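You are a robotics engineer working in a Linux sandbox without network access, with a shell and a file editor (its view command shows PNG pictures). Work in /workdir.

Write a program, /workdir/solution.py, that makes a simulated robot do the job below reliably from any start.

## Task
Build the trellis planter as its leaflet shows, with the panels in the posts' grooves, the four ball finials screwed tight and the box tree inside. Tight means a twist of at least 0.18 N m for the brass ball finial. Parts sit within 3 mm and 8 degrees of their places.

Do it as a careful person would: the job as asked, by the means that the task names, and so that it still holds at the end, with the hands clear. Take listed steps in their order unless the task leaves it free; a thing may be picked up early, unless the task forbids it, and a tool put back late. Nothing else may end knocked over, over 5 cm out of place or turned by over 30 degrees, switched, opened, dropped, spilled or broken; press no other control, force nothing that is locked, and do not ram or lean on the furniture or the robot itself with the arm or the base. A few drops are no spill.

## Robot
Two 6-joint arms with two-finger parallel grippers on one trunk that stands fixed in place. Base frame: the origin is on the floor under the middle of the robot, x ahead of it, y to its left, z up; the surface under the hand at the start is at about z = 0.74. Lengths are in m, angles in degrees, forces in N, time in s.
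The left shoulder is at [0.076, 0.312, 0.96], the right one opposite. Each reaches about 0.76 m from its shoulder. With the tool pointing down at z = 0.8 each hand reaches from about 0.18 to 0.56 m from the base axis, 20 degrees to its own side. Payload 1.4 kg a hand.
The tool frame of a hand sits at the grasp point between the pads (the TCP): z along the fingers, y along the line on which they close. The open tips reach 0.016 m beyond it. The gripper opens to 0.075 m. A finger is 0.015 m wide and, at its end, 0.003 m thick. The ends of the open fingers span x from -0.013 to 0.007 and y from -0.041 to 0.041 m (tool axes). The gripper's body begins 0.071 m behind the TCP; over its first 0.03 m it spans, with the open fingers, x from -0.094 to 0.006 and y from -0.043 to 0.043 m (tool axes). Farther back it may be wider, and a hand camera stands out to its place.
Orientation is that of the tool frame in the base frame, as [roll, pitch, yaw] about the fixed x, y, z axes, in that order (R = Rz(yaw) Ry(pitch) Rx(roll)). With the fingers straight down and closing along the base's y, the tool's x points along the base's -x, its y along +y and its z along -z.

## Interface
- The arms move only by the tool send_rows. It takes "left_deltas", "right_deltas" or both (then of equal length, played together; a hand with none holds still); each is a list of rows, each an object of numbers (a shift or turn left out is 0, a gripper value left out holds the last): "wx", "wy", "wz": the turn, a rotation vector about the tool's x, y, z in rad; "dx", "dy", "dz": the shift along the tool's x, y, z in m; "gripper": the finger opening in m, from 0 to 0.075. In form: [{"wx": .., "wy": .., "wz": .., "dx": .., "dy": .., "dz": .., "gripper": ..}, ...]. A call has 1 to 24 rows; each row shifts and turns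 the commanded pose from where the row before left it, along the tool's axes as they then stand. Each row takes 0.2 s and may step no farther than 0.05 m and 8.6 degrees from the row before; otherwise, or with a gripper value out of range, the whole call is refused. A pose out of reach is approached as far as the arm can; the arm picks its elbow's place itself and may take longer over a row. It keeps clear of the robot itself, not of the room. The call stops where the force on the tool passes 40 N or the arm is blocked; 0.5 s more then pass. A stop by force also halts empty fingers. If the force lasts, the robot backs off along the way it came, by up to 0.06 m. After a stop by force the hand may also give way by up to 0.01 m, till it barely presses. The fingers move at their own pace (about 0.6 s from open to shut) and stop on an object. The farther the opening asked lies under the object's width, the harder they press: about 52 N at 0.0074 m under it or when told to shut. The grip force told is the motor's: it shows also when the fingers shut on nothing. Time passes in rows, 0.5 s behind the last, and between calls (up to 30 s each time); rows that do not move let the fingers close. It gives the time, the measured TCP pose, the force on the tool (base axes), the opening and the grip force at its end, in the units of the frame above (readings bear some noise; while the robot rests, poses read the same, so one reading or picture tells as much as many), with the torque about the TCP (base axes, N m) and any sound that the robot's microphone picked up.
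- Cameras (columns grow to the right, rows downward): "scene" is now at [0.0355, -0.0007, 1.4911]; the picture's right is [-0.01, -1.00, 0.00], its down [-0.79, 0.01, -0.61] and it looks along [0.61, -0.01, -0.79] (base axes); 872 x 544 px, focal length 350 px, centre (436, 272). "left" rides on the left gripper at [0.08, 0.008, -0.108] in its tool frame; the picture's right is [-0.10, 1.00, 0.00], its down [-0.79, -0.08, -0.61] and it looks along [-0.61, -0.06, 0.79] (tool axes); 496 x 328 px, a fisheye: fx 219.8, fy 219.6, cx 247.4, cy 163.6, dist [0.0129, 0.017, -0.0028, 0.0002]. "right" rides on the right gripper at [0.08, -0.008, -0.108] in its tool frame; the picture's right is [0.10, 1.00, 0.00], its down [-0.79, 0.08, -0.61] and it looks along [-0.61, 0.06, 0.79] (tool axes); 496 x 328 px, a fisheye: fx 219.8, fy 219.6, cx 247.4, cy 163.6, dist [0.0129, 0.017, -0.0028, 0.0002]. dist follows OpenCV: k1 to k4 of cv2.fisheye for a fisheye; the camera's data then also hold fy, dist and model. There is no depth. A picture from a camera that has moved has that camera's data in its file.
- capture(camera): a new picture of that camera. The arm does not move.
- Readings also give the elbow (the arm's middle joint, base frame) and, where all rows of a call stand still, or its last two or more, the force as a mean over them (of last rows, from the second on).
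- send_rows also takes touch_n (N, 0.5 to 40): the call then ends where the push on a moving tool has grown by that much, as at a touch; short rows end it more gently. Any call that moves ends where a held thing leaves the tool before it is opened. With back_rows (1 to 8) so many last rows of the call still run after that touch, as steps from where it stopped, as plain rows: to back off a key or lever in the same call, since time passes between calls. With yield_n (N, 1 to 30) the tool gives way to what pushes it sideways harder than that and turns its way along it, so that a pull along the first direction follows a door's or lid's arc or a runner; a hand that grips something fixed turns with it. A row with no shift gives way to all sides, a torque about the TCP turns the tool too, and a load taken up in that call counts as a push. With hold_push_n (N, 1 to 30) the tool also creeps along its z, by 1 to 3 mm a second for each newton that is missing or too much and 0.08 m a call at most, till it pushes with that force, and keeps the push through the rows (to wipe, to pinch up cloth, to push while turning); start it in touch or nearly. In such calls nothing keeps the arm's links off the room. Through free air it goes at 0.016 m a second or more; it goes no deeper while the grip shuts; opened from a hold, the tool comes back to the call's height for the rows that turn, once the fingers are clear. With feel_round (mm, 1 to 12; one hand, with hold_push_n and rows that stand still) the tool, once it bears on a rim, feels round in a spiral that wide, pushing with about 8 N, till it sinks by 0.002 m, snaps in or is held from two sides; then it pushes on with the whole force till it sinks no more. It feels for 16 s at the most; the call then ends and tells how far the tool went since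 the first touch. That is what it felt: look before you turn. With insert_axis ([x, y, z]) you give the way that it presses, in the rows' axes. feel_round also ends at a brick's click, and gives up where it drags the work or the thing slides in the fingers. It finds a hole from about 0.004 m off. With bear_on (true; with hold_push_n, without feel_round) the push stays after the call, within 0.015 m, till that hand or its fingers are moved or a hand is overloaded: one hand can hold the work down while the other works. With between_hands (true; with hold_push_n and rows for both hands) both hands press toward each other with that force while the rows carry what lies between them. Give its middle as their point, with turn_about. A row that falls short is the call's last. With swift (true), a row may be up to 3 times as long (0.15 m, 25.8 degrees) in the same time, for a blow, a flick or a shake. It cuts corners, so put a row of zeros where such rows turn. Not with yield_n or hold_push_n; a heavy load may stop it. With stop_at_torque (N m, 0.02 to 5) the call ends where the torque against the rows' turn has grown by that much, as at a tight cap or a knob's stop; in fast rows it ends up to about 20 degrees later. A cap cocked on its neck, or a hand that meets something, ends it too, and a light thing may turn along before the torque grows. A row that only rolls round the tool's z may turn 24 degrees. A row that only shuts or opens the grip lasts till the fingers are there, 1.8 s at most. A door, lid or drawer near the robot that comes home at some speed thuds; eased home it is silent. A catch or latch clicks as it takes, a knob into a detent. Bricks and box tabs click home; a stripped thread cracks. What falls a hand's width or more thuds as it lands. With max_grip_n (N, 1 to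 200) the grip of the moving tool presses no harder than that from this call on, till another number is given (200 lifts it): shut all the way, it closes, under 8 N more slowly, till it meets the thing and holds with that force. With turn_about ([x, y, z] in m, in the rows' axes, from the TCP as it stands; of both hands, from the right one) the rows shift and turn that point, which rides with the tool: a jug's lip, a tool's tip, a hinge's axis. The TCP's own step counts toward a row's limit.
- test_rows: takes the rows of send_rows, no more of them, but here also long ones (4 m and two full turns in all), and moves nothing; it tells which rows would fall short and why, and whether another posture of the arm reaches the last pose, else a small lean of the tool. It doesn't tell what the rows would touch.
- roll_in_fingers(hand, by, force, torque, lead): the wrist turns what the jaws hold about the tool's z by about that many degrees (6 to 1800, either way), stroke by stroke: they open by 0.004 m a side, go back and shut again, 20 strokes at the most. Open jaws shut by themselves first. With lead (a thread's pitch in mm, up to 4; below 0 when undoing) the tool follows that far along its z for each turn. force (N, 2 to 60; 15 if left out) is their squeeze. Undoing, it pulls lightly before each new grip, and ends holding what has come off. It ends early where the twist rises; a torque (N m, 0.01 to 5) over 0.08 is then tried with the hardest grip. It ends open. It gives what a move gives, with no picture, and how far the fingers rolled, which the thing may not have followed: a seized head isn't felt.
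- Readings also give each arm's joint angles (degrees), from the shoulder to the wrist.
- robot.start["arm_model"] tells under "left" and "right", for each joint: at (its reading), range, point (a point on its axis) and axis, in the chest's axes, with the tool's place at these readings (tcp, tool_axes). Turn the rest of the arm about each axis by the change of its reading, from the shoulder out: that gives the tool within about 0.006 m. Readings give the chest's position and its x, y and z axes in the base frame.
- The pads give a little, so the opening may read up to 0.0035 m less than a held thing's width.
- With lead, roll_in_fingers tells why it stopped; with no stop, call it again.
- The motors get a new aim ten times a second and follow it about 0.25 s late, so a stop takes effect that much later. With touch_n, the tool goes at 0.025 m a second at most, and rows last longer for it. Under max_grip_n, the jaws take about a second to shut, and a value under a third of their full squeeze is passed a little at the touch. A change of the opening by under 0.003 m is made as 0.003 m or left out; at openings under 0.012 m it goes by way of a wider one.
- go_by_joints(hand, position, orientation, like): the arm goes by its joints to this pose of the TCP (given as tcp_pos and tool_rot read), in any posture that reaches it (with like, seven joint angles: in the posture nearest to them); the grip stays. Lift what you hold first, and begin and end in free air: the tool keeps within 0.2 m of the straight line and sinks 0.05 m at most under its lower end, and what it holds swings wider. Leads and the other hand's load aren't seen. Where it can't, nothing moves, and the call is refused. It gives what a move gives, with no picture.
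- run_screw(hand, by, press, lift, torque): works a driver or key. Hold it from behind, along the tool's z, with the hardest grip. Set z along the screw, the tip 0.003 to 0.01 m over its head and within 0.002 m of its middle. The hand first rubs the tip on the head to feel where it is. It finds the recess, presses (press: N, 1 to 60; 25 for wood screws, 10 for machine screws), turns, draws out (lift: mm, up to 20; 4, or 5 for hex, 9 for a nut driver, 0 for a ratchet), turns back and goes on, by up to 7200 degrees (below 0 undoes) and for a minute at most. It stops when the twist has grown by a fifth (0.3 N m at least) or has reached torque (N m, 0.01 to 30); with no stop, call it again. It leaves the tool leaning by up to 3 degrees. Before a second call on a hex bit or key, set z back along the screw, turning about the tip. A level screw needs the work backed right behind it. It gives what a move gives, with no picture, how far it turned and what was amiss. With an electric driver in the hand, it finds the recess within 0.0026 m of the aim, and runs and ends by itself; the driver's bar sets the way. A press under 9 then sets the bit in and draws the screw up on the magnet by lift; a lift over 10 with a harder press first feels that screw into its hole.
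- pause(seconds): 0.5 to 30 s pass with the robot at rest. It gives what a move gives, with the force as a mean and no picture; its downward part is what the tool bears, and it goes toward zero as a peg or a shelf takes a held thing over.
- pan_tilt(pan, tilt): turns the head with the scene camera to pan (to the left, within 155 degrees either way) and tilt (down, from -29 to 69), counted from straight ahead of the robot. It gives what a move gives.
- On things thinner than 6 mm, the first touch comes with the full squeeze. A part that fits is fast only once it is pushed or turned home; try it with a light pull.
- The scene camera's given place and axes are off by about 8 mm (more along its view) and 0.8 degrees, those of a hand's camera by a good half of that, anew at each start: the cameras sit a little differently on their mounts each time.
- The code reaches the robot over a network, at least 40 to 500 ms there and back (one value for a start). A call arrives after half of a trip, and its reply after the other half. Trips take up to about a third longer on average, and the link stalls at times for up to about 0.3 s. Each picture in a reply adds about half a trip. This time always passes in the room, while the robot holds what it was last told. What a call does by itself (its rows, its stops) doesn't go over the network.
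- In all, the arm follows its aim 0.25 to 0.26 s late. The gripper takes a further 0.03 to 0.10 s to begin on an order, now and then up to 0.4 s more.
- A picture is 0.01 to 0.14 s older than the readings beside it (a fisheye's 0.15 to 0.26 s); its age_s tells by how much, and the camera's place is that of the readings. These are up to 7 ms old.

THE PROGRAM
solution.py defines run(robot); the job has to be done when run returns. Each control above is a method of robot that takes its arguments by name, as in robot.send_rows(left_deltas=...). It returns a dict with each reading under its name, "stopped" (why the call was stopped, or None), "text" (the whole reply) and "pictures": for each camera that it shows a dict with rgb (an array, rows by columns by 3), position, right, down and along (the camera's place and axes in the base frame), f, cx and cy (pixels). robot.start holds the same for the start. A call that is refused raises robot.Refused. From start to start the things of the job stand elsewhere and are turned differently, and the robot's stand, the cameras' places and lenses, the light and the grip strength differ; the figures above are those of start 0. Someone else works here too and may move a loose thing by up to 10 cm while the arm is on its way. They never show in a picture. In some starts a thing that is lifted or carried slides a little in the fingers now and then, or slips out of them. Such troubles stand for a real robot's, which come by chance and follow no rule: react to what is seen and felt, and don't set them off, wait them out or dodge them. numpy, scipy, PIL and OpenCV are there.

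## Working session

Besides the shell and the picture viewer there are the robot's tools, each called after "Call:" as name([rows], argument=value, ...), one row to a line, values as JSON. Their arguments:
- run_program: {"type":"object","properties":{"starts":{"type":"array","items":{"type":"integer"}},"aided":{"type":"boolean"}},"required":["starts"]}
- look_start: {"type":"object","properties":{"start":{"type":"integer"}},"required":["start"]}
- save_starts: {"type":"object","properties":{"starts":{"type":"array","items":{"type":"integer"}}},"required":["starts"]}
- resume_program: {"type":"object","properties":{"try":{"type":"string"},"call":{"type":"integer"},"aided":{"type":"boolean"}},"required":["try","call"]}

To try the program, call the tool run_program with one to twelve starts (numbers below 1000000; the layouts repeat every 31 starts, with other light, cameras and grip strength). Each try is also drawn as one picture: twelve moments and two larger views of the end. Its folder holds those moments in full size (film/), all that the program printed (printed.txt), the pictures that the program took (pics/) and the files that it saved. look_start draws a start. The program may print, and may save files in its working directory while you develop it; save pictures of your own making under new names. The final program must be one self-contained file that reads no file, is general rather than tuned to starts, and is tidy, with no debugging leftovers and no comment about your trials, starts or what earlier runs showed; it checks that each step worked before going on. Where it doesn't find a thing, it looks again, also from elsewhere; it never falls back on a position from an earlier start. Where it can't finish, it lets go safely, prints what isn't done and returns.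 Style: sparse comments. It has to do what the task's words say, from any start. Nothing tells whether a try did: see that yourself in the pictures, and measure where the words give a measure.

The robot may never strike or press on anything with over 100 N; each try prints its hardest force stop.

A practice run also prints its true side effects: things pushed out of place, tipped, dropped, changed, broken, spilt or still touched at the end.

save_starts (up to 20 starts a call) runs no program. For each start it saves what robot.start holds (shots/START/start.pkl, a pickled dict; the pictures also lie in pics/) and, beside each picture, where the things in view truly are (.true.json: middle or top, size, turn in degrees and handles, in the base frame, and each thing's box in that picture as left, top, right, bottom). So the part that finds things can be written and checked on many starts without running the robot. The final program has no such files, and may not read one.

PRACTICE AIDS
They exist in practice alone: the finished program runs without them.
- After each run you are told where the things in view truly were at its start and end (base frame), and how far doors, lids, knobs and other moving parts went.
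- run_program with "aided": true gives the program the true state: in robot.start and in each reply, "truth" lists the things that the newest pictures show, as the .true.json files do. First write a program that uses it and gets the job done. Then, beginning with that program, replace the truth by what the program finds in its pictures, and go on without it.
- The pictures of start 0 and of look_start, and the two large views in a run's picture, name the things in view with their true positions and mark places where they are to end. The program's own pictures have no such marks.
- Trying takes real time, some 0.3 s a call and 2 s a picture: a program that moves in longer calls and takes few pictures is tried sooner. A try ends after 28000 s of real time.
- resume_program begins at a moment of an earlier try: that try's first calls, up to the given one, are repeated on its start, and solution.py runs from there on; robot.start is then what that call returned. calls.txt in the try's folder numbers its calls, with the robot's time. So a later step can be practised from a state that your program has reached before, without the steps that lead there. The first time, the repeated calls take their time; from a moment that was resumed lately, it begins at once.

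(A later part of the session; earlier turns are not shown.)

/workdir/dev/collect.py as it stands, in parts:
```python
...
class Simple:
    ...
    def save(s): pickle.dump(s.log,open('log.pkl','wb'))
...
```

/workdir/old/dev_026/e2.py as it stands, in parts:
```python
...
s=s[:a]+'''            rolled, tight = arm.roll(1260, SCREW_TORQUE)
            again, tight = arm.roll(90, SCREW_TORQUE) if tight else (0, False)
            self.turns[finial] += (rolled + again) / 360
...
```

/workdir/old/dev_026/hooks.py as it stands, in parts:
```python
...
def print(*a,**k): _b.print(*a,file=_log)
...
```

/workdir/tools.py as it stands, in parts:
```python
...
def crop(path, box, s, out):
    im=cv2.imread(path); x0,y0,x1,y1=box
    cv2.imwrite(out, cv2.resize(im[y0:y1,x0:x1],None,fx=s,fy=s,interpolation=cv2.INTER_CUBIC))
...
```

Call:
run_program(starts=[104,105,106,107,108,109,110,111,112,113,114,115])

```text
start 104: the program ran to its end; ended at 2684 s after 702 calls; force stops 0; side effects: none; picture: runs/035_start104/film.png
truly, at the start (base frame, m): slate base middle [0.55, 0.022, 0.807], turned -60.0 degrees; grooved corner post middle [0.368, 0.252, 0.791], turned -81.0 degrees; trellis panel middle [0.347, 0.38, 0.792], turned -81.0 degrees; grooved corner post middle [0.425, 0.261, 0.791], turned 9.0 degrees; trellis panel middle [0.404, 0.389, 0.792], turned -81.0 degrees; grooved corner post middle [0.483, 0.271, 0.791], turned 99.0 degrees; trellis panel middle [0.461, 0.399, 0.792], turned -81.0 degrees; grooved corner post middle [0.54, 0.28, 0.791], turned -171.0 degrees; trellis panel middle [0.519, 0.408, 0.792], turned -81.0 degrees; square top rim middle [0.465, -0.177, 0.762], turned -91.0 degrees; potted box tree middle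 [0.61, -0.27, 0.838], turned -98.0 degrees; brass ball finial middle [0.338, -0.298, 0.756], turned -125.0 degrees; brass ball finial middle [0.541, -0.417, 0.756], turned -91.0 degrees; brass ball finial middle [0.437, -0.293, 0.756], turned -69.0 degrees; brass ball finial middle [0.439, -0.394, 0.756], turned -95.0 degrees; glass drip pan middle [0.433, 0.555, 0.75], turned -90.0 degrees
truly, at the end (base frame, m): slate base middle [0.327, 0.025, 0.807], turned -88.0 degrees; grooved corner post middle [0.269, 0.079, 0.809], turned -87.0 degrees; trellis panel middle [0.326, 0.081, 0.808], turned 2.0 degrees; grooved corner post middle [0.274, -0.033, 0.809], turned 3.0 degrees; trellis panel middle [0.272, 0.023, 0.808], turned -88.0 degrees; grooved corner post middle [0.381, 0.084, 0.809], turned -178.0 degrees; trellis panel middle [0.329, -0.03, 0.808], turned 2.0 degrees; grooved corner post middle [0.385, -0.028, 0.809], turned 92.0 degrees; trellis panel middle [0.384, 0.029, 0.808], turned 92.0 degrees; square top rim middle [0.327, 0.025, 0.857], turned -88.0 degrees; potted box tree middle [0.328, 0.026, 0.864], turned -51.0 degrees; brass ball finial middle [0.269, 0.079, 0.878], turned -96.0 degrees; brass ball finial middle [0.385, -0.028, 0.878], turned -63.0 degrees; brass ball finial middle [0.273, -0.033, 0.878], turned -54.0 degrees; brass ball finial middle [0.381, 0.083, 0.878], turned -55.0 degrees; glass drip pan middle [0.433, 0.555, 0.75], turned -90.0 degrees

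start 105: the program ran to its end; ended at 2537 s after 697 calls; force stops 0; side effects: none; picture: runs/035_start105/film.png
truly, at the start (base frame, m): slate base middle [0.554, 0.011, 0.807], turned -117.0 degrees; grooved corner post middle [0.429, 0.211, 0.791], turned -96.0 degrees; trellis panel middle [0.443, 0.341, 0.792], turned -96.0 degrees; grooved corner post middle [0.487, 0.205, 0.791], turned -6.0 degrees; trellis panel middle [0.501, 0.334, 0.792], turned -96.0 degrees; grooved corner post middle [0.544, 0.199, 0.791], turned 84.0 degrees; trellis panel middle [0.558, 0.328, 0.792], turned -96.0 degrees; grooved corner post middle [0.602, 0.193, 0.791], turned 174.0 degrees; trellis panel middle [0.616, 0.322, 0.792], turned -96.0 degrees; square top rim middle [0.449, -0.198, 0.762], turned -85.0 degrees; potted box tree middle [0.619, -0.256, 0.838], turned -105.0 degrees; brass ball finial middle [0.306, -0.282, 0.756], turned -86.0 degrees; brass ball finial middle [0.369, -0.317, 0.756], turned -71.0 degrees; brass ball finial middle [0.562, -0.359, 0.756], turned -92.0 degrees; brass ball finial middle [0.472, -0.402, 0.756], turned -68.0 degrees; glass drip pan middle [0.433, 0.555, 0.75], turned -90.0 degrees
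truly, at the end (base frame, m): slate base middle [0.333, 0.026, 0.807], turned -89.0 degrees; grooved corner post middle [0.388, 0.084, 0.809], turned -179.0 degrees; trellis panel middle [0.331, 0.083, 0.808], turned 2.0 degrees; grooved corner post middle [0.276, 0.081, 0.809], turned -89.0 degrees; trellis panel middle [0.277, 0.025, 0.808], turned -89.0 degrees; grooved corner post middle [0.278, -0.031, 0.809], turned 2.0 degrees; trellis panel middle [0.334, -0.029, 0.808], turned -178.0 degrees; grooved corner post middle [0.39, -0.028, 0.809], turned 91.0 degrees; trellis panel middle [0.39, 0.028, 0.808], turned 92.0 degrees; square top rim middle [0.332, 0.025, 0.857], turned -89.0 degrees; potted box tree middle [0.332, 0.026, 0.864], turned -57.0 degrees; brass ball finial middle [0.278, -0.031, 0.878], turned -60.0 degrees; brass ball finial middle [0.276, 0.081, 0.878], turned -114.0 degrees; brass ball finial middle [0.388, 0.084, 0.878], turned -57.0 degrees; brass ball finial middle [0.39, -0.028, 0.878], turned -37.0 degrees; glass drip pan middle [0.433, 0.555, 0.75], turned -90.0 degrees

start 106: the program ran to its end; ended at 2395 s after 710 calls; force stops 0; side effects: none; picture: runs/035_start106/film.png
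truly, at the start (base frame, m): slate base middle [0.566, -0.032, 0.807], turned -114.0 degrees; grooved corner post middle [0.482, 0.177, 0.791], turned -67.0 degrees; trellis panel middle [0.431, 0.296, 0.792], turned -67.0 degrees; grooved corner post middle [0.536, 0.2, 0.791], turned 23.0 degrees; trellis panel middle [0.485, 0.319, 0.792], turned -67.0 degrees; grooved corner post middle [0.589, 0.222, 0.791], turned 113.0 degrees; trellis panel middle [0.538, 0.342, 0.792], turned -67.0 degrees; grooved corner post middle [0.642, 0.245, 0.791], turned -157.0 degrees; trellis panel middle [0.591, 0.365, 0.792], turned -67.0 degrees; square top rim middle [0.522, -0.228, 0.762], turned -94.0 degrees; potted box tree middle [0.661, -0.292, 0.838], turned -94.0 degrees; brass ball finial middle [0.414, -0.387, 0.756], turned -106.0 degrees; brass ball finial middle [0.589, -0.377, 0.756], turned -93.0 degrees; brass ball finial middle [0.534, -0.359, 0.756], turned -106.0 degrees; brass ball finial middle [0.51, -0.417, 0.756], turned -115.0 degrees; glass drip pan middle [0.483, 0.505, 0.75], turned -90.0 degrees
truly, at the end (base frame, m): slate base middle [0.333, 0.023, 0.807], turned -86.0 degrees; grooved corner post middle [0.385, 0.083, 0.809], turned -176.0 degrees; trellis panel middle [0.33, 0.08, 0.808], turned 4.0 degrees; grooved corner post middle [0.274, 0.075, 0.809], turned -86.0 degrees; trellis panel middle [0.278, 0.02, 0.808], turned -86.0 degrees; grooved corner post middle [0.282, -0.037, 0.809], turned 4.0 degrees; trellis panel middle [0.337, -0.032, 0.808], turned 4.0 degrees; grooved corner post middle [0.393, -0.029, 0.809], turned 94.0 degrees; trellis panel middle [0.389, 0.027, 0.808], turned -86.0 degrees; square top rim middle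 [0.332, 0.024, 0.857], turned -86.0 degrees; potted box tree middle [0.333, 0.024, 0.864], turned -46.0 degrees; brass ball finial middle [0.282, -0.037, 0.878], turned -119.0 degrees; brass ball finial middle [0.385, 0.083, 0.878], turned -80.0 degrees; brass ball finial middle [0.274, 0.075, 0.878], turned -143.0 degrees; brass ball finial middle [0.393, -0.029, 0.878], turned -83.0 degrees; glass drip pan middle [0.483, 0.505, 0.75], turned -90.0 degrees

start 107: the program ran to its end; ended at 2436 s after 711 calls; force stops 0; side effects: none; picture: runs/035_start107/film.png
truly, at the start (base frame, m): slate base middle [0.537, -0.002, 0.807], turned -107.0 degrees; grooved corner post middle [0.425, 0.201, 0.791], turned -94.0 degrees; trellis panel middle [0.434, 0.331, 0.792], turned -94.0 degrees; grooved corner post middle [0.483, 0.197, 0.791], turned -4.0 degrees; trellis panel middle [0.492, 0.326, 0.792], turned -94.0 degrees; grooved corner post middle [0.541, 0.193, 0.791], turned 86.0 degrees; trellis panel middle [0.55, 0.322, 0.792], turned -94.0 degrees; grooved corner post middle [0.599, 0.188, 0.791], turned 176.0 degrees; trellis panel middle [0.608, 0.318, 0.792], turned -94.0 degrees; square top rim middle [0.515, -0.203, 0.762], turned -88.0 degrees; potted box tree middle [0.676, -0.191, 0.838], turned -80.0 degrees; brass ball finial middle [0.327, -0.205, 0.756], turned -58.0 degrees; brass ball finial middle [0.384, -0.269, 0.756], turned -109.0 degrees; brass ball finial middle [0.544, -0.342, 0.756], turned -69.0 degrees; brass ball finial middle [0.603, -0.413, 0.756], turned -53.0 degrees; glass drip pan middle [0.433, 0.555, 0.75], turned -90.0 degrees
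truly, at the end (base frame, m): slate base middle [0.345, 0.031, 0.807], turned -94.0 degrees; grooved corner post middle [0.405, 0.082, 0.809], turned 176.0 degrees; trellis panel middle [0.35, 0.086, 0.808], turned -4.0 degrees; grooved corner post middle [0.293, 0.091, 0.809], turned -94.0 degrees; trellis panel middle [0.289, 0.035, 0.808], turned -94.0 degrees; grooved corner post middle [0.285, -0.021, 0.809], turned -4.0 degrees; trellis panel middle [0.4, 0.027, 0.808], turned 86.0 degrees; grooved corner post middle [0.397, -0.029, 0.809], turned 86.0 degrees; trellis panel middle [0.342, -0.026, 0.808], turned 176.0 degrees; square top rim middle [0.344, 0.03, 0.857], turned -94.0 degrees; potted box tree middle [0.345, 0.032, 0.864], turned -39.0 degrees; brass ball finial middle [0.286, -0.022, 0.878], turned -47.0 degrees; brass ball finial middle [0.397, -0.029, 0.878], turned -98.0 degrees; brass ball finial middle [0.293, 0.09, 0.878], turned -36.0 degrees; brass ball finial middle [0.405, 0.083, 0.878], turned -26.0 degrees; glass drip pan middle [0.433, 0.555, 0.75], turned -90.0 degrees

start 108: the program ran to its end; ended at 2179 s after 671 calls; force stops 0; side effects: none; picture: runs/035_start108/film.png
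truly, at the start (base frame, m): slate base middle [0.555, 0.016, 0.807], turned -123.0 degrees; grooved corner post middle [0.3, 0.291, 0.791], turned -100.0 degrees; trellis panel middle [0.323, 0.419, 0.792], turned -100.0 degrees; grooved corner post middle [0.358, 0.281, 0.791], turned -10.0 degrees; trellis panel middle [0.38, 0.409, 0.792], turned -100.0 degrees; grooved corner post middle [0.415, 0.27, 0.791], turned 80.0 degrees; trellis panel middle [0.437, 0.398, 0.792], turned -100.0 degrees; grooved corner post middle [0.472, 0.26, 0.791], turned 170.0 degrees; trellis panel middle [0.495, 0.388, 0.792], turned -100.0 degrees; square top rim middle [0.478, -0.19, 0.762], turned -87.0 degrees; potted box tree middle [0.645, -0.223, 0.838], turned -67.0 degrees; brass ball finial middle [0.365, -0.279, 0.756], turned -85.0 degrees; brass ball finial middle [0.299, -0.308, 0.756], turned -111.0 degrees; brass ball finial middle [0.533, -0.332, 0.756], turned -59.0 degrees; brass ball finial middle [0.371, -0.356, 0.756], turned -112.0 degrees; panel rack middle [0.399, 0.349, 0.753], turned -100.0 degrees
truly, at the end (base frame, m): slate base middle [0.322, 0.02, 0.807], turned -96.0 degrees; grooved corner post middle [0.272, 0.082, 0.809], turned -96.0 degrees; trellis panel middle [0.327, 0.077, 0.808], turned 174.0 degrees; grooved corner post middle [0.26, -0.029, 0.809], turned -7.0 degrees; trellis panel middle [0.267, 0.027, 0.808], turned 84.0 degrees; grooved corner post middle [0.383, 0.071, 0.809], turned 174.0 degrees; trellis panel middle [0.377, 0.015, 0.808], turned 84.0 degrees; grooved corner post middle [0.372, -0.041, 0.809], turned 84.0 degrees; trellis panel middle [0.317, -0.035, 0.808], turned 174.0 degrees; square top rim middle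 [0.321, 0.021, 0.857], turned -97.0 degrees; potted box tree middle [0.321, 0.021, 0.864], turned -25.0 degrees; brass ball finial middle [0.371, -0.041, 0.878], turned -78.0 degrees; brass ball finial middle [0.26, -0.03, 0.878], turned -81.0 degrees; brass ball finial middle [0.272, 0.082, 0.878], turned -19.0 degrees; brass ball finial middle [0.383, 0.07, 0.878], turned -81.0 degrees; panel rack middle [0.399, 0.349, 0.753], turned -100.0 degrees

start 109: the program ran to its end; ended at 2419 s after 735 calls; force stops 0; side effects: none; picture: runs/035_start109/film.png
truly, at the start (base frame, m): slate base middle [0.534, 0.027, 0.807], turned -66.0 degrees; grooved corner post middle [0.323, 0.283, 0.791], turned -109.0 degrees; trellis panel middle [0.366, 0.405, 0.792], turned -109.0 degrees; grooved corner post middle [0.378, 0.264, 0.791], turned -19.0 degrees; trellis panel middle [0.421, 0.386, 0.792], turned -109.0 degrees; grooved corner post middle [0.433, 0.244, 0.791], turned 71.0 degrees; trellis panel middle [0.476, 0.367, 0.792], turned -109.0 degrees; grooved corner post middle [0.488, 0.225, 0.791], turned 161.0 degrees; trellis panel middle [0.531, 0.348, 0.792], turned -109.0 degrees; square top rim middle [0.446, -0.186, 0.762], turned -105.0 degrees; potted box tree middle [0.613, -0.259, 0.838], turned -81.0 degrees; brass ball finial middle [0.306, -0.258, 0.756], turned -51.0 degrees; brass ball finial middle [0.295, -0.335, 0.756], turned -56.0 degrees; brass ball finial middle [0.477, -0.315, 0.756], turned -70.0 degrees; brass ball finial middle [0.601, -0.407, 0.756], turned -74.0 degrees; rim rest middle [0.446, -0.186, 0.748], turned -105.0 degrees
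truly, at the end (base frame, m): slate base middle [0.321, 0.032, 0.807], turned -88.0 degrees; grooved corner post middle [0.379, -0.023, 0.809], turned 91.0 degrees; trellis panel middle [0.319, 0.088, 0.808], turned -178.0 degrees; grooved corner post middle [0.263, 0.086, 0.809], turned -88.0 degrees; trellis panel middle [0.265, 0.031, 0.808], turned 92.0 degrees; grooved corner post middle [0.375, 0.09, 0.809], turned -178.0 degrees; trellis panel middle [0.376, 0.034, 0.808], turned 91.0 degrees; grooved corner post middle [0.266, -0.026, 0.809], turned 1.0 degrees; trellis panel middle [0.322, -0.024, 0.808], turned -178.0 degrees; square top rim middle [0.322, 0.033, 0.857], turned -88.0 degrees; potted box tree middle [0.32, 0.033, 0.864], turned -34.0 degrees; brass ball finial middle [0.263, 0.086, 0.878], turned -21.0 degrees; brass ball finial middle [0.266, -0.026, 0.878], turned -25.0 degrees; brass ball finial middle [0.378, -0.023, 0.878], turned -50.0 degrees; brass ball finial middle [0.375, 0.089, 0.878], turned -62.0 degrees; glass drip pan middle [0.433, 0.555, 0.75], turned -90.0 degrees

start 110: the program ran to its end; ended at 3598 s after 787 calls; force stops 0; side effects: none; picture: runs/035_start110/film.png
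truly, at the start (base frame, m): slate base middle [0.566, 0.026, 0.807], turned -56.0 degrees; grooved corner post middle [0.298, 0.314, 0.791], turned -111.0 degrees; trellis panel middle [0.344, 0.436, 0.792], turned -111.0 degrees; grooved corner post middle [0.352, 0.294, 0.791], turned -21.0 degrees; trellis panel middle [0.398, 0.415, 0.792], turned -111.0 degrees; grooved corner post middle [0.406, 0.273, 0.791], turned 69.0 degrees; trellis panel middle [0.452, 0.395, 0.792], turned -111.0 degrees; grooved corner post middle [0.46, 0.253, 0.791], turned 159.0 degrees; trellis panel middle [0.507, 0.374, 0.792], turned -111.0 degrees; square top rim middle [0.352, -0.131, 0.762], turned -108.0 degrees; potted box tree middle [0.619, -0.19, 0.838], turned -111.0 degrees; brass ball finial middle [0.43, -0.266, 0.756], turned -83.0 degrees; brass ball finial middle [0.288, -0.312, 0.756], turned -102.0 degrees; brass ball finial middle [0.527, -0.323, 0.756], turned -119.0 degrees; brass ball finial middle [0.577, -0.385, 0.756], turned -88.0 degrees; rim rest middle [0.352, -0.131, 0.748], turned -108.0 degrees
truly, at the end (base frame, m): slate base middle [0.326, 0.066, 0.807], turned -88.0 degrees; grooved corner post middle [0.38, 0.125, 0.809], turned -177.0 degrees; trellis panel middle [0.324, 0.122, 0.808], turned -178.0 degrees; grooved corner post middle [0.267, 0.12, 0.809], turned -88.0 degrees; trellis panel middle [0.27, 0.064, 0.808], turned 92.0 degrees; grooved corner post middle [0.273, 0.008, 0.809], turned 3.0 degrees; trellis panel middle [0.382, 0.068, 0.808], turned 92.0 degrees; grooved corner post middle [0.384, 0.013, 0.809], turned 87.0 degrees; trellis panel middle [0.329, 0.012, 0.808], turned -177.0 degrees; square top rim middle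 [0.327, 0.065, 0.857], turned -88.0 degrees; potted box tree middle [0.328, 0.067, 0.864], turned -67.0 degrees; brass ball finial middle [0.38, 0.125, 0.878], turned -99.0 degrees; brass ball finial middle [0.273, 0.008, 0.878], turned -15.0 degrees; brass ball finial middle [0.268, 0.12, 0.878], turned -81.0 degrees; brass ball finial middle [0.384, 0.013, 0.878], turned -64.0 degrees; panel rack middle [0.406, 0.354, 0.753], turned -111.0 degrees

start 111: the program ran to its end; ended at 2702 s after 702 calls; force stops 0; side effects: none; picture: runs/035_start111/film.png
truly, at the start (base frame, m): slate base middle [0.554, 0.041, 0.807], turned -128.0 degrees; grooved corner post middle [0.353, 0.303, 0.791], turned -101.0 degrees; trellis panel middle [0.377, 0.43, 0.792], turned -101.0 degrees; grooved corner post middle [0.409, 0.292, 0.791], turned -11.0 degrees; trellis panel middle [0.434, 0.419, 0.792], turned -101.0 degrees; grooved corner post middle [0.466, 0.281, 0.791], turned 79.0 degrees; trellis panel middle [0.491, 0.408, 0.792], turned -101.0 degrees; grooved corner post middle [0.523, 0.269, 0.791], turned 169.0 degrees; trellis panel middle [0.548, 0.397, 0.792], turned -101.0 degrees; square top rim middle [0.479, -0.176, 0.762], turned -91.0 degrees; potted box tree middle [0.615, -0.215, 0.838], turned -76.0 degrees; brass ball finial middle [0.411, -0.302, 0.756], turned -103.0 degrees; brass ball finial middle [0.338, -0.271, 0.756], turned -79.0 degrees; brass ball finial middle [0.54, -0.282, 0.756], turned -93.0 degrees; brass ball finial middle [0.441, -0.351, 0.756], turned -123.0 degrees; rim rest middle [0.479, -0.176, 0.748], turned -91.0 degrees
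truly, at the end (base frame, m): slate base middle [0.342, 0.028, 0.807], turned -82.0 degrees; grooved corner post middle [0.278, 0.076, 0.809], turned -82.0 degrees; trellis panel middle [0.334, 0.084, 0.808], turned -172.0 degrees; grooved corner post middle [0.295, -0.035, 0.809], turned 8.0 degrees; trellis panel middle [0.287, 0.021, 0.808], turned 98.0 degrees; grooved corner post middle [0.389, 0.092, 0.809], turned -172.0 degrees; trellis panel middle [0.397, 0.036, 0.808], turned 98.0 degrees; grooved corner post middle [0.405, -0.019, 0.809], turned 98.0 degrees; trellis panel middle [0.35, -0.027, 0.808], turned -172.0 degrees; square top rim middle [0.342, 0.029, 0.857], turned -81.0 degrees; potted box tree middle [0.341, 0.029, 0.864], turned -29.0 degrees; brass ball finial middle [0.405, -0.019, 0.878], turned -73.0 degrees; brass ball finial middle [0.295, -0.036, 0.878], turned -52.0 degrees; brass ball finial middle [0.278, 0.075, 0.878], turned -98.0 degrees; brass ball finial middle [0.389, 0.091, 0.878], turned -81.0 degrees; glass drip pan middle [0.433, 0.555, 0.75], turned -90.0 degrees

start 112: the program ran to its end; ended at 2209 s after 666 calls; force stops 0; side effects: none; picture: runs/035_start112/film.png
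truly, at the start (base frame, m): slate base middle [0.51, -0.007, 0.807], turned -92.0 degrees; grooved corner post middle [0.379, 0.192, 0.791], turned -83.0 degrees; trellis panel middle [0.364, 0.321, 0.792], turned -83.0 degrees; grooved corner post middle [0.437, 0.199, 0.791], turned 7.0 degrees; trellis panel middle [0.422, 0.328, 0.792], turned -83.0 degrees; grooved corner post middle [0.494, 0.205, 0.791], turned 97.0 degrees; trellis panel middle [0.48, 0.335, 0.792], turned -83.0 degrees; grooved corner post middle [0.552, 0.212, 0.791], turned -173.0 degrees; trellis panel middle [0.537, 0.341, 0.792], turned -83.0 degrees; square top rim middle [0.424, -0.192, 0.762], turned -97.0 degrees; potted box tree middle [0.616, -0.243, 0.838], turned -77.0 degrees; brass ball finial middle [0.291, -0.273, 0.756], turned -100.0 degrees; brass ball finial middle [0.522, -0.369, 0.756], turned -76.0 degrees; brass ball finial middle [0.399, -0.337, 0.756], turned -57.0 degrees; brass ball finial middle [0.517, -0.308, 0.756], turned -94.0 degrees; rim rest middle [0.424, -0.192, 0.748], turned -97.0 degrees
truly, at the end (base frame, m): slate base middle [0.332, 0.015, 0.807], turned -94.0 degrees; grooved corner post middle [0.28, 0.075, 0.809], turned -94.0 degrees; trellis panel middle [0.336, 0.071, 0.808], turned -4.0 degrees; grooved corner post middle [0.272, -0.037, 0.809], turned -5.0 degrees; trellis panel middle [0.276, 0.02, 0.808], turned -94.0 degrees; grooved corner post middle [0.392, 0.066, 0.809], turned 175.0 degrees; trellis panel middle [0.388, 0.01, 0.808], turned -94.0 degrees; grooved corner post middle [0.384, -0.045, 0.809], turned 85.0 degrees; trellis panel middle [0.328, -0.041, 0.808], turned -4.0 degrees; square top rim middle [0.331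, 0.014, 0.857], turned -94.0 degrees; potted box tree middle [0.332, 0.016, 0.864], turned -34.0 degrees; brass ball finial middle [0.272, -0.037, 0.878], turned -80.0 degrees; brass ball finial middle [0.28, 0.075, 0.878], turned -36.0 degrees; brass ball finial middle [0.384, -0.045, 0.878], turned -36.0 degrees; brass ball finial middle [0.392, 0.066, 0.878], turned -59.0 degrees; glass drip pan middle [0.433, 0.555, 0.75], turned -90.0 degrees

start 113: the program ran to its end; ended at 2264 s after 671 calls; force stops 0; side effects: none; picture: runs/035_start113/film.png
truly, at the start (base frame, m): slate base middle [0.563, 0.014, 0.807], turned -123.0 degrees; grooved corner post middle [0.397, 0.21, 0.791], turned -62.0 degrees; trellis panel middle [0.336, 0.325, 0.792], turned -62.0 degrees; grooved corner post middle [0.448, 0.238, 0.791], turned 28.0 degrees; trellis panel middle [0.387, 0.352, 0.792], turned -62.0 degrees; grooved corner post middle [0.499, 0.265, 0.791], turned 118.0 degrees; trellis panel middle [0.438, 0.38, 0.792], turned -62.0 degrees; grooved corner post middle [0.55, 0.293, 0.791], turned -152.0 degrees; trellis panel middle [0.489, 0.407, 0.792], turned -62.0 degrees; square top rim middle [0.453, -0.183, 0.762], turned -90.0 degrees; potted box tree middle [0.613, -0.191, 0.838], turned -91.0 degrees; brass ball finial middle [0.373, -0.294, 0.756], turned -124.0 degrees; brass ball finial middle [0.443, -0.419, 0.756], turned -62.0 degrees; brass ball finial middle [0.424, -0.309, 0.756], turned -59.0 degrees; brass ball finial middle [0.52, -0.329, 0.756], turned -95.0 degrees; rim rest middle [0.453, -0.183, 0.748], turned -90.0 degrees
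truly, at the end (base frame, m): slate base middle [0.341, 0.015, 0.807], turned -95.0 degrees; grooved corner post middle [0.29, 0.075, 0.809], turned -93.0 degrees; trellis panel middle [0.346, 0.071, 0.808], turned -5.0 degrees; grooved corner post middle [0.281, -0.036, 0.809], turned -4.0 degrees; trellis panel middle [0.285, 0.02, 0.808], turned -95.0 degrees; grooved corner post middle [0.392, -0.045, 0.809], turned 83.0 degrees; trellis panel middle [0.397, 0.01, 0.808], turned -94.0 degrees; grooved corner post middle [0.401, 0.067, 0.809], turned 177.0 degrees; trellis panel middle [0.337, -0.04, 0.808], turned -5.0 degrees; square top rim middle [0.34, 0.015, 0.857], turned -95.0 degrees; potted box tree middle [0.34, 0.014, 0.864], turned -53.0 degrees; brass ball finial middle [0.392, -0.045, 0.878], turned -109.0 degrees; brass ball finial middle [0.289, 0.075, 0.878], turned -10.0 degrees; brass ball finial middle [0.28, -0.036, 0.878], turned -31.0 degrees; brass ball finial middle [0.401, 0.066, 0.878], turned -74.0 degrees; glass drip pan middle [0.433, 0.555, 0.75], turned -90.0 degrees

start 114: the program ran to its end; ended at 2337 s after 657 calls; force stops 0; side effects: none; picture: runs/035_start114/film.png
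truly, at the start (base frame, m): slate base middle [0.564, 0.009, 0.807], turned -93.0 degrees; grooved corner post middle [0.328, 0.225, 0.791], turned -74.0 degrees; trellis panel middle [0.291, 0.349, 0.792], turned -74.0 degrees; grooved corner post middle [0.384, 0.241, 0.791], turned 16.0 degrees; trellis panel middle [0.347, 0.366, 0.792], turned -74.0 degrees; grooved corner post middle [0.439, 0.258, 0.791], turned 106.0 degrees; trellis panel middle [0.402, 0.382, 0.792], turned -74.0 degrees; grooved corner post middle [0.495, 0.274, 0.791], turned -164.0 degrees; trellis panel middle [0.458, 0.399, 0.792], turned -74.0 degrees; square top rim middle [0.447, -0.19, 0.762], turned -89.0 degrees; potted box tree middle [0.622, -0.255, 0.838], turned -72.0 degrees; brass ball finial middle [0.304, -0.258, 0.756], turned -124.0 degrees; brass ball finial middle [0.355, -0.328, 0.756], turned -64.0 degrees; brass ball finial middle [0.511, -0.315, 0.756], turned -111.0 degrees; brass ball finial middle [0.429, -0.315, 0.756], turned -124.0 degrees; panel rack middle [0.39, 0.321, 0.753], turned -74.0 degrees
truly, at the end (base frame, m): slate base middle [0.326, 0.011, 0.807], turned -98.0 degrees; grooved corner post middle [0.278, 0.074, 0.809], turned -98.0 degrees; trellis panel middle [0.334, 0.067, 0.808], turned -8.0 degrees; grooved corner post middle [0.264, -0.037, 0.809], turned -8.0 degrees; trellis panel middle [0.32, -0.044, 0.808], turned -7.0 degrees; grooved corner post middle [0.375, -0.052, 0.809], turned 83.0 degrees; trellis panel middle [0.272, 0.019, 0.808], turned -97.0 degrees; grooved corner post middle [0.389, 0.06, 0.809], turned 172.0 degrees; trellis panel middle [0.382, 0.003, 0.808], turned -97.0 degrees; square top rim middle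 [0.325, 0.01, 0.857], turned -98.0 degrees; potted box tree middle [0.325, 0.01, 0.864], turned -28.0 degrees; brass ball finial middle [0.375, -0.052, 0.878], turned -120.0 degrees; brass ball finial middle [0.389, 0.059, 0.878], turned -37.0 degrees; brass ball finial middle [0.278, 0.074, 0.878], turned -77.0 degrees; brass ball finial middle [0.263, -0.037, 0.878], turned -91.0 degrees; panel rack middle [0.39, 0.321, 0.753], turned -74.0 degrees

start 115: the program ran to its end; ended at 2142 s after 682 calls; force stops 0; side effects: none; picture: runs/035_start115/film.png
truly, at the start (base frame, m): slate base middle [0.522, -0.011, 0.807], turned -81.0 degrees; grooved corner post middle [0.372, 0.204, 0.791], turned -84.0 degrees; trellis panel middle [0.358, 0.334, 0.792], turned -84.0 degrees; grooved corner post middle [0.429, 0.21, 0.791], turned 6.0 degrees; trellis panel middle [0.416, 0.34, 0.792], turned -84.0 degrees; grooved corner post middle [0.487, 0.216, 0.791], turned 96.0 degrees; trellis panel middle [0.474, 0.345, 0.792], turned -84.0 degrees; grooved corner post middle [0.545, 0.222, 0.791], turned -174.0 degrees; trellis panel middle [0.532, 0.351, 0.792], turned -84.0 degrees; square top rim middle [0.388, -0.201, 0.762], turned -85.0 degrees; potted box tree middle [0.608, -0.181, 0.838], turned -91.0 degrees; brass ball finial middle [0.532, -0.24, 0.756], turned -66.0 degrees; brass ball finial middle [0.525, -0.354, 0.756], turned -105.0 degrees; brass ball finial middle [0.591, -0.354, 0.756], turned -79.0 degrees; brass ball finial middle [0.587, -0.417, 0.756], turned -121.0 degrees; glass drip pan middle [0.433, 0.555, 0.75], turned -90.0 degrees
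truly, at the end (base frame, m): slate base middle [0.321, 0.025, 0.807], turned -89.0 degrees; grooved corner post middle [0.264, 0.081, 0.809], turned -89.0 degrees; trellis panel middle [0.321, 0.082, 0.808], turned 1.0 degrees; grooved corner post middle [0.265, -0.031, 0.809], turned 0.0 degrees; trellis panel middle [0.322, -0.031, 0.808], turned 0.0 degrees; grooved corner post middle [0.376, 0.082, 0.809], turned -180.0 degrees; trellis panel middle [0.376, 0.026, 0.808], turned -90.0 degrees; grooved corner post middle [0.377, -0.03, 0.809], turned 93.0 degrees; trellis panel middle [0.266, 0.025, 0.808], turned 91.0 degrees; square top rim middle [0.321, 0.024, 0.857], turned -89.0 degrees; potted box tree middle [0.321, 0.025, 0.864], turned -51.0 degrees; brass ball finial middle [0.264, 0.08, 0.878], turned -61.0 degrees; brass ball finial middle [0.265, -0.032, 0.878], turned -69.0 degrees; brass ball finial middle [0.376, 0.081, 0.878], turned -46.0 degrees; brass ball finial middle [0.377, -0.031, 0.878], turned -90.0 degrees; glass drip pan middle [0.433, 0.555, 0.75], turned -90.0 degrees
```

```bash
cd /workdir; ls runs/035_start110; for d in runs/035_start*; do echo $d "printed: $(wc -c < $d/printed.txt)" "pan_tilt: $(grep -c pan_tilt $d/calls.txt)" "rolls: $(grep -c roll_in $d/calls.txt)"; done; head -5 runs/035_start110/calls.txt; grep roll_in runs/035_start110/calls.txt | head -20; cat runs/035_start110/printed.txt
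cat > /tmp/ends.txt <<'E'
104 .327 .025 -88 .269 .079 .274 -.033 .381 .084 .385 -.028 .326 .081 .272 .023 .329 -.03 .384 .029 .327 .025 .328 .026
105 .333 .026 -89 .388 .084 .276 .081 .278 -.031 .39 -.028 .331 .083 .277 .025 .334 -.029 .39 .028 .332 .025 .332 .026
106 .333 .023 -86 .385 .083 .274 .075 .282 -.037 .393 -.029 .33 .08 .278 .02 .337 -.032 .389 .027 .332 .024 .333 .024
107 .345 .031 -94 .405 .082 .293 .091 .285 -.021 .397 -.029 .35 .086 .289 .035 .4 .027 .342 -.026 .344 .03 .345 .032
108 .322 .02 -96 .272 .082 .26 -.029 .383 .071 .372 -.041 .327 .077 .267 .027 .377 .015 .317 -.035 .321 .021 .321 .021
109 .321 .032 -88 .379 -.023 .263 .086 .375 .09 .266 -.026 .319 .088 .265 .031 .376 .034 .322 -.024 .322 .033 .32 .033
110 .326 .066 -88 .38 .125 .267 .12 .273 .008 .384 .013 .324 .122 .27 .064 .382 .068 .329 .012 .327 .065 .328 .067
111 .342 .028 -82 .278 .076 .295 -.035 .389 .092 .405 -.019 .334 .084 .287 .021 .397 .036 .35 -.027 .342 .029 .341 .029
112 .332 .015 -94 .28 .075 .272 -.037 .392 .066 .384 -.045 .336 .071 .276 .02 .388 .01 .328 -.041 .331 .014 .332 .016
113 .341 .015 -95 .29 .075 .281 -.036 .392 -.045 .401 .067 .346 .071 .285 .02 .397 .01 .337 -.04 .34 .015 .34 .014
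114 .326 .011 -98 .278 .074 .264 -.037 .375 -.052 .389 .06 .334 .067 .32 -.044 .272 .019 .382 .003 .325 .01 .325 .01
115 .321 .025 -89 .264 .081 .265 -.031 .376 .082 .377 -.03 .321 .082 .322 -.031 .376 .026 .266 .025 .321 .024 .321 .025
E
python - <<'E'
import numpy as np
for r in np.loadtxt('/tmp/ends.txt'):
    b=r[1:3];a=np.radians(r[3]);R=np.array([[np.cos(a),-np.sin(a)],[np.sin(a),np.cos(a)]]);p=(r[4:].reshape(-1,2)-b)@R*1000
    post=np.linalg.norm(np.abs(p[:4])-56,axis=1).max();pan=np.linalg.norm(np.sort(np.abs(p[4:8]),1)-[0,56],axis=1).max()
    print(int(r[0]),'posts %.1f panels %.1f rim %.1f tree %.1f'%(post,pan,np.linalg.norm(p[8]),np.linalg.norm(p[9])))
E
```

```text
calls.txt
film
film.png
pics
printed.txt
solution.py
runs/035_start104 printed: 0 pan_tilt: 1 rolls: 22
runs/035_start105 printed: 0 pan_tilt: 1 rolls: 21
runs/035_start106 printed: 0 pan_tilt: 1 rolls: 17
runs/035_start107 printed: 0 pan_tilt: 1 rolls: 20
runs/035_start108 printed: 0 pan_tilt: 1 rolls: 17
runs/035_start109 printed: 0 pan_tilt: 1 rolls: 18
runs/035_start110 printed: 0 pan_tilt: 1 rolls: 37
runs/035_start111 printed: 0 pan_tilt: 1 rolls: 23
runs/035_start112 printed: 0 pan_tilt: 1 rolls: 18
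runs/035_start113 printed: 0 pan_tilt: 1 rolls: 17
runs/035_start114 printed: 0 pan_tilt: 1 rolls: 17
runs/035_start115 printed: 0 pan_tilt: 1 rolls: 18
1 0.9 s go_by_joints
2 4.6 s send_rows
3 5.4 s send_rows
4 5.7 s capture
5 7.3 s send_rows
511 1152.8 s roll_in_fingers
517 1233.0 s roll_in_fingers
524 1319.3 s roll_in_fingers
531 1403.5 s roll_in_fingers
538 1476.8 s roll_in_fingers
544 1556.1 s roll_in_fingers
551 1650.7 s roll_in_fingers
558 1754.8 s roll_in_fingers
565 1820.2 s roll_in_fingers
571 1886.1 s roll_in_fingers
578 1961.0 s roll_in_fingers
584 2027.9 s roll_in_fingers
590 2092.8 s roll_in_fingers
598 2151.6 s roll_in_fingers
604 2182.3 s roll_in_fingers
613 2271.7 s roll_in_fingers
619 2343.5 s roll_in_fingers
627 2424.2 s roll_in_fingers
634 2466.9 s roll_in_fingers
640 2509.7 s roll_in_fingers
104 posts 1.1 panels 2.3 rim 0.0 tree 1.4
105 posts 1.0 panels 1.4 rim 1.4 tree 1.0
106 posts 1.0 panels 1.5 rim 1.4 tree 1.0
107 posts 1.0 panels 1.5 rim 1.4 tree 1.0
108 posts 1.3 panels 1.6 rim 1.4 tree 1.4
109 posts 1.0 panels 1.0 rim 1.4 tree 1.4
110 posts 1.1 panels 2.2 rim 1.4 tree 2.2
111 posts 1.0 panels 0.9 rim 1.0 tree 1.4
112 posts 1.0 panels 1.1 rim 1.4 tree 1.0
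113 posts 1.3 panels 1.2 rim 1.0 tree 1.4
114 posts 1.4 panels 1.9 rim 1.4 tree 1.4
115 posts 1.4 panels 1.4 rim 1.0 tree 0.0
```

View /workdir/runs/035_start110/film.png

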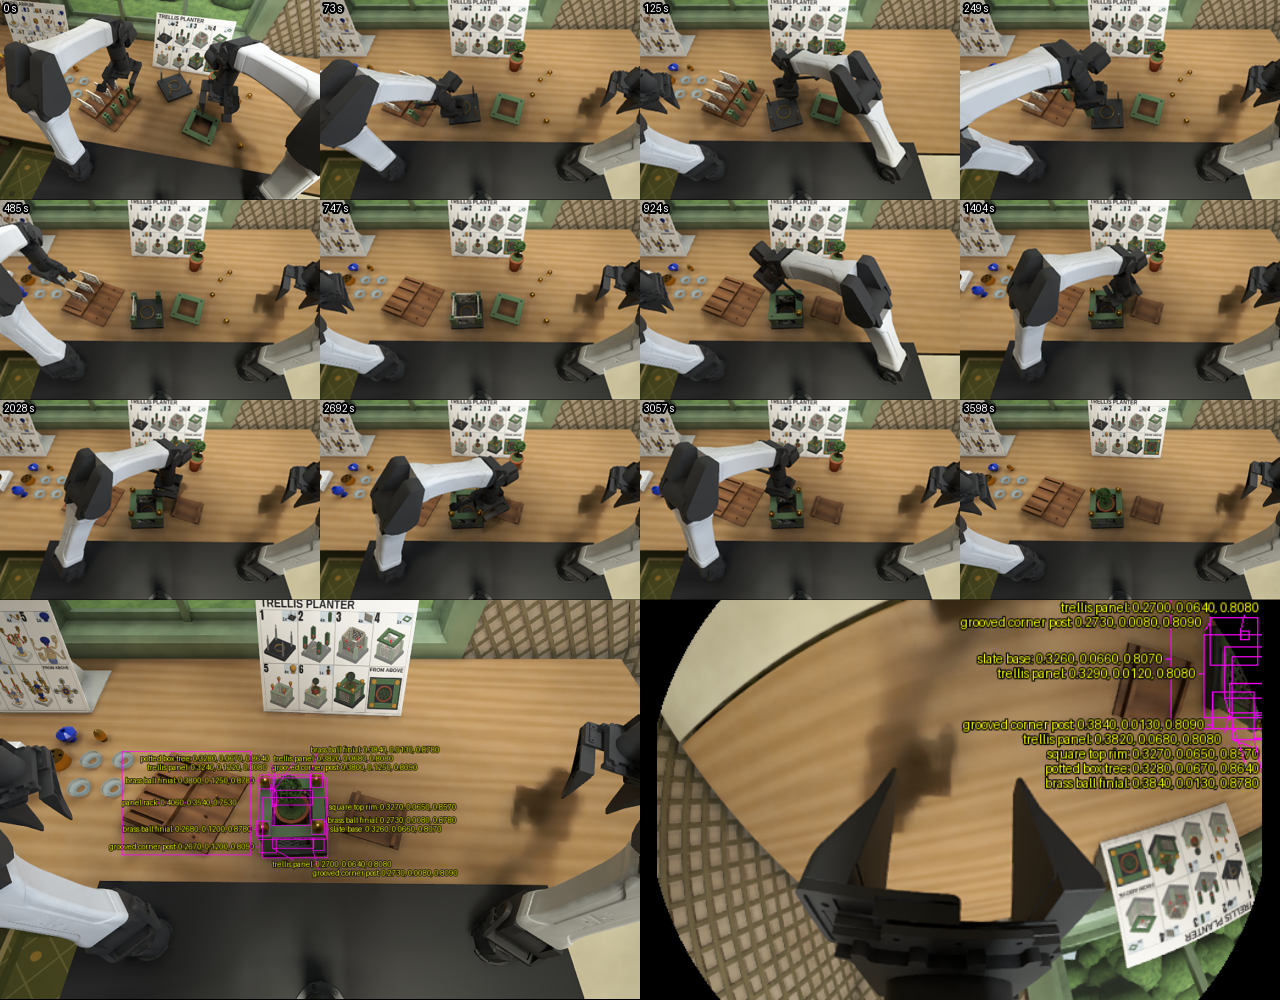

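```bash
cd /workdir; for s in 110 111 115; do echo $s; awk '{d=$2-p; if($4=="roll_in_fingers") printf "%d:%.0f ",$1,d; p=$2}' runs/035_start$s/calls.txt; echo; done; for d in runs/034_start*; do echo $d $(grep -c "^rolled" $d/log.txt) $(grep "^rolled" $d/log.txt | sed 's/rolled (//; s/, False)/f/; s/, True)/T/' | tr -d '\n'); done; ls runs/035_start110/film
python - <<'E'
from PIL import Image,ImageDraw
import glob
W=Image.new('RGB',(4*400,3*330))
for k,s in enumerate(range(104,116)):
    f=sorted(glob.glob(f'/workdir/runs/035_start{s}/film/*.png'))
    im=Image.open([x for x in f][11]);w,h=im.size
    c=im.crop((int(w*.30),int(h*.25),int(w*.66),int(h*.73))).resize((400,330),Image.LANCZOS);ImageDraw.Draw(c).text((4,4),str(s),fill='yellow');W.paste(c,(k%4*400,k//4*330))
W.save('/tmp/ends035.png')
E
```

```text
110
511:74 517:70 524:74 531:72 538:61 544:70 551:81 558:91 565:52 571:57 578:65 584:58 590:55 598:45 604:23 613:74 619:60 627:66 634:30 640:34 647:33 654:35 660:39 666:38 675:92 681:74 688:57 694:14 703:67 709:71 715:90 721:40 727:47 733:39 739:43 745:48 751:13 
111
512:65 520:99 526:69 532:49 539:54 545:67 551:64 557:67 565:14 574:68 581:69 587:37 594:13 604:77 610:68 617:63 626:47 632:14 641:66 647:70 653:79 660:13 666:13 
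115
528:69 534:68 540:34 547:13 556:64 562:63 569:69 575:16 581:14 591:83 597:82 603:52 609:14 618:67 624:57 630:66 636:14 642:14 
runs/034_start100 19 518.0f 640.0f 640.0f 461.0f 27.0T 3.0T 537.0T 792.0f 613.0f 111.0T 3.0T 1009.0f 820.0f 292.0T 1.0T 1000.0f 768.0f 351.0T 4.0T
runs/034_start101 19 356.0f 481.0f 460.0f 531.0f 338.0T 17.0T 460.0f 760.0f 793.0f 104.0T 3.0T 1000.0f 1000.0f 211.0T 4.0T 1000.0f 1000.0f 211.0T 1.0T
runs/034_start102 18 820.0f 820.0f 606.0f 3.0T 3.0T 1000.0f 1000.0f 212.0T 3.0T 841.0f 1000.0f 373.0T 3.0T 3.0T 1000.0f 1000.0f 224.0T 4.0T
runs/034_start103 18 1000.0f 1000.0f 211.0T 4.0T 238.0f 712.0f 391.0f 630.0f 295.0T 3.0T 1000.0f 1000.0f 225.0T 26.0T 820.0f 832.0f 480.0T 1.0T
runs/034_start92 20 1000.0f 780.0f 391.0T 3.0T 372.0f 586.0f 295.0f 100.0f 360.0f 100.0f 363.0T 3.0T 1000.0f 820.0f 391.0T 3.0T 821.0f 1000.0f 364.0T 3.0T
runs/034_start93 21 1000.0f 696.0f 457.0T 3.0T 100.0f 100.0f 388.0f 460.0f 641.0f 351.0f 215.0T 4.0T 1000.0f 1000.0f 224.0T 3.0T 761.0f 640.0f 640.0f 62.0T 3.0T
runs/034_start94 19 1000.0f 1000.0f 229.0T 1.0T 601.0f 514.0f 100.0f 340.0f 581.0f 168.0T 3.0T 1000.0f 1000.0f 212.0T 4.0T 640.0f 640.0f 706.0T 58.0T
runs/034_start95 21 1000.0f 1000.0f 228.0T 4.0T 458.0f 460.0f 280.0f 168.0f 281.0f 348.0f 211.0T 132.0T 4.0T 1010.0f 1010.0f 258.0T 24.0T 1010.0f 1010.0f 246.0T 4.0T
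runs/034_start96 18 630.0f 726.0f 591.0f 226.0T 4.0T 753.0f 876.0f 270.0T 350.0T 3.0T 820.0f 614.0f 657.0T 3.0T 1000.0f 1000.0f 212.0T 3.0T
runs/034_start97 17 781.0f 722.0f 701.0f 23.0T 4.0T 543.0T 887.0f 738.0T 24.0T 614.0f 1000.0f 546.0T 4.0T 1000.0f 1000.0f 219.0T 20.0T
runs/034_start98 18 820.0f 787.0f 505.0T 2.0T 640.0f 518.0f 460.0f 461.0f 159.0T 3.0T 1000.0f 1000.0f 225.0T 4.0T 1000.0f 1000.0f 217.0T 1.0T
runs/034_start99 18 767.0f 640.0f 613.0f 112.0T 17.0T 761.0f 463.0f 761.0f 226.0T 42.0T 740.0f 910.0f 505.0T 19.0T 820.0f 594.0f 725.0T 3.0T
00_0s.png
01_73s.png
02_125s.png
03_249s.png
04_485s.png
05_747s.png
06_924s.png
07_1404s.png
08_2028s.png
09_2692s.png
10_3057s.png
11_3598s.png
```

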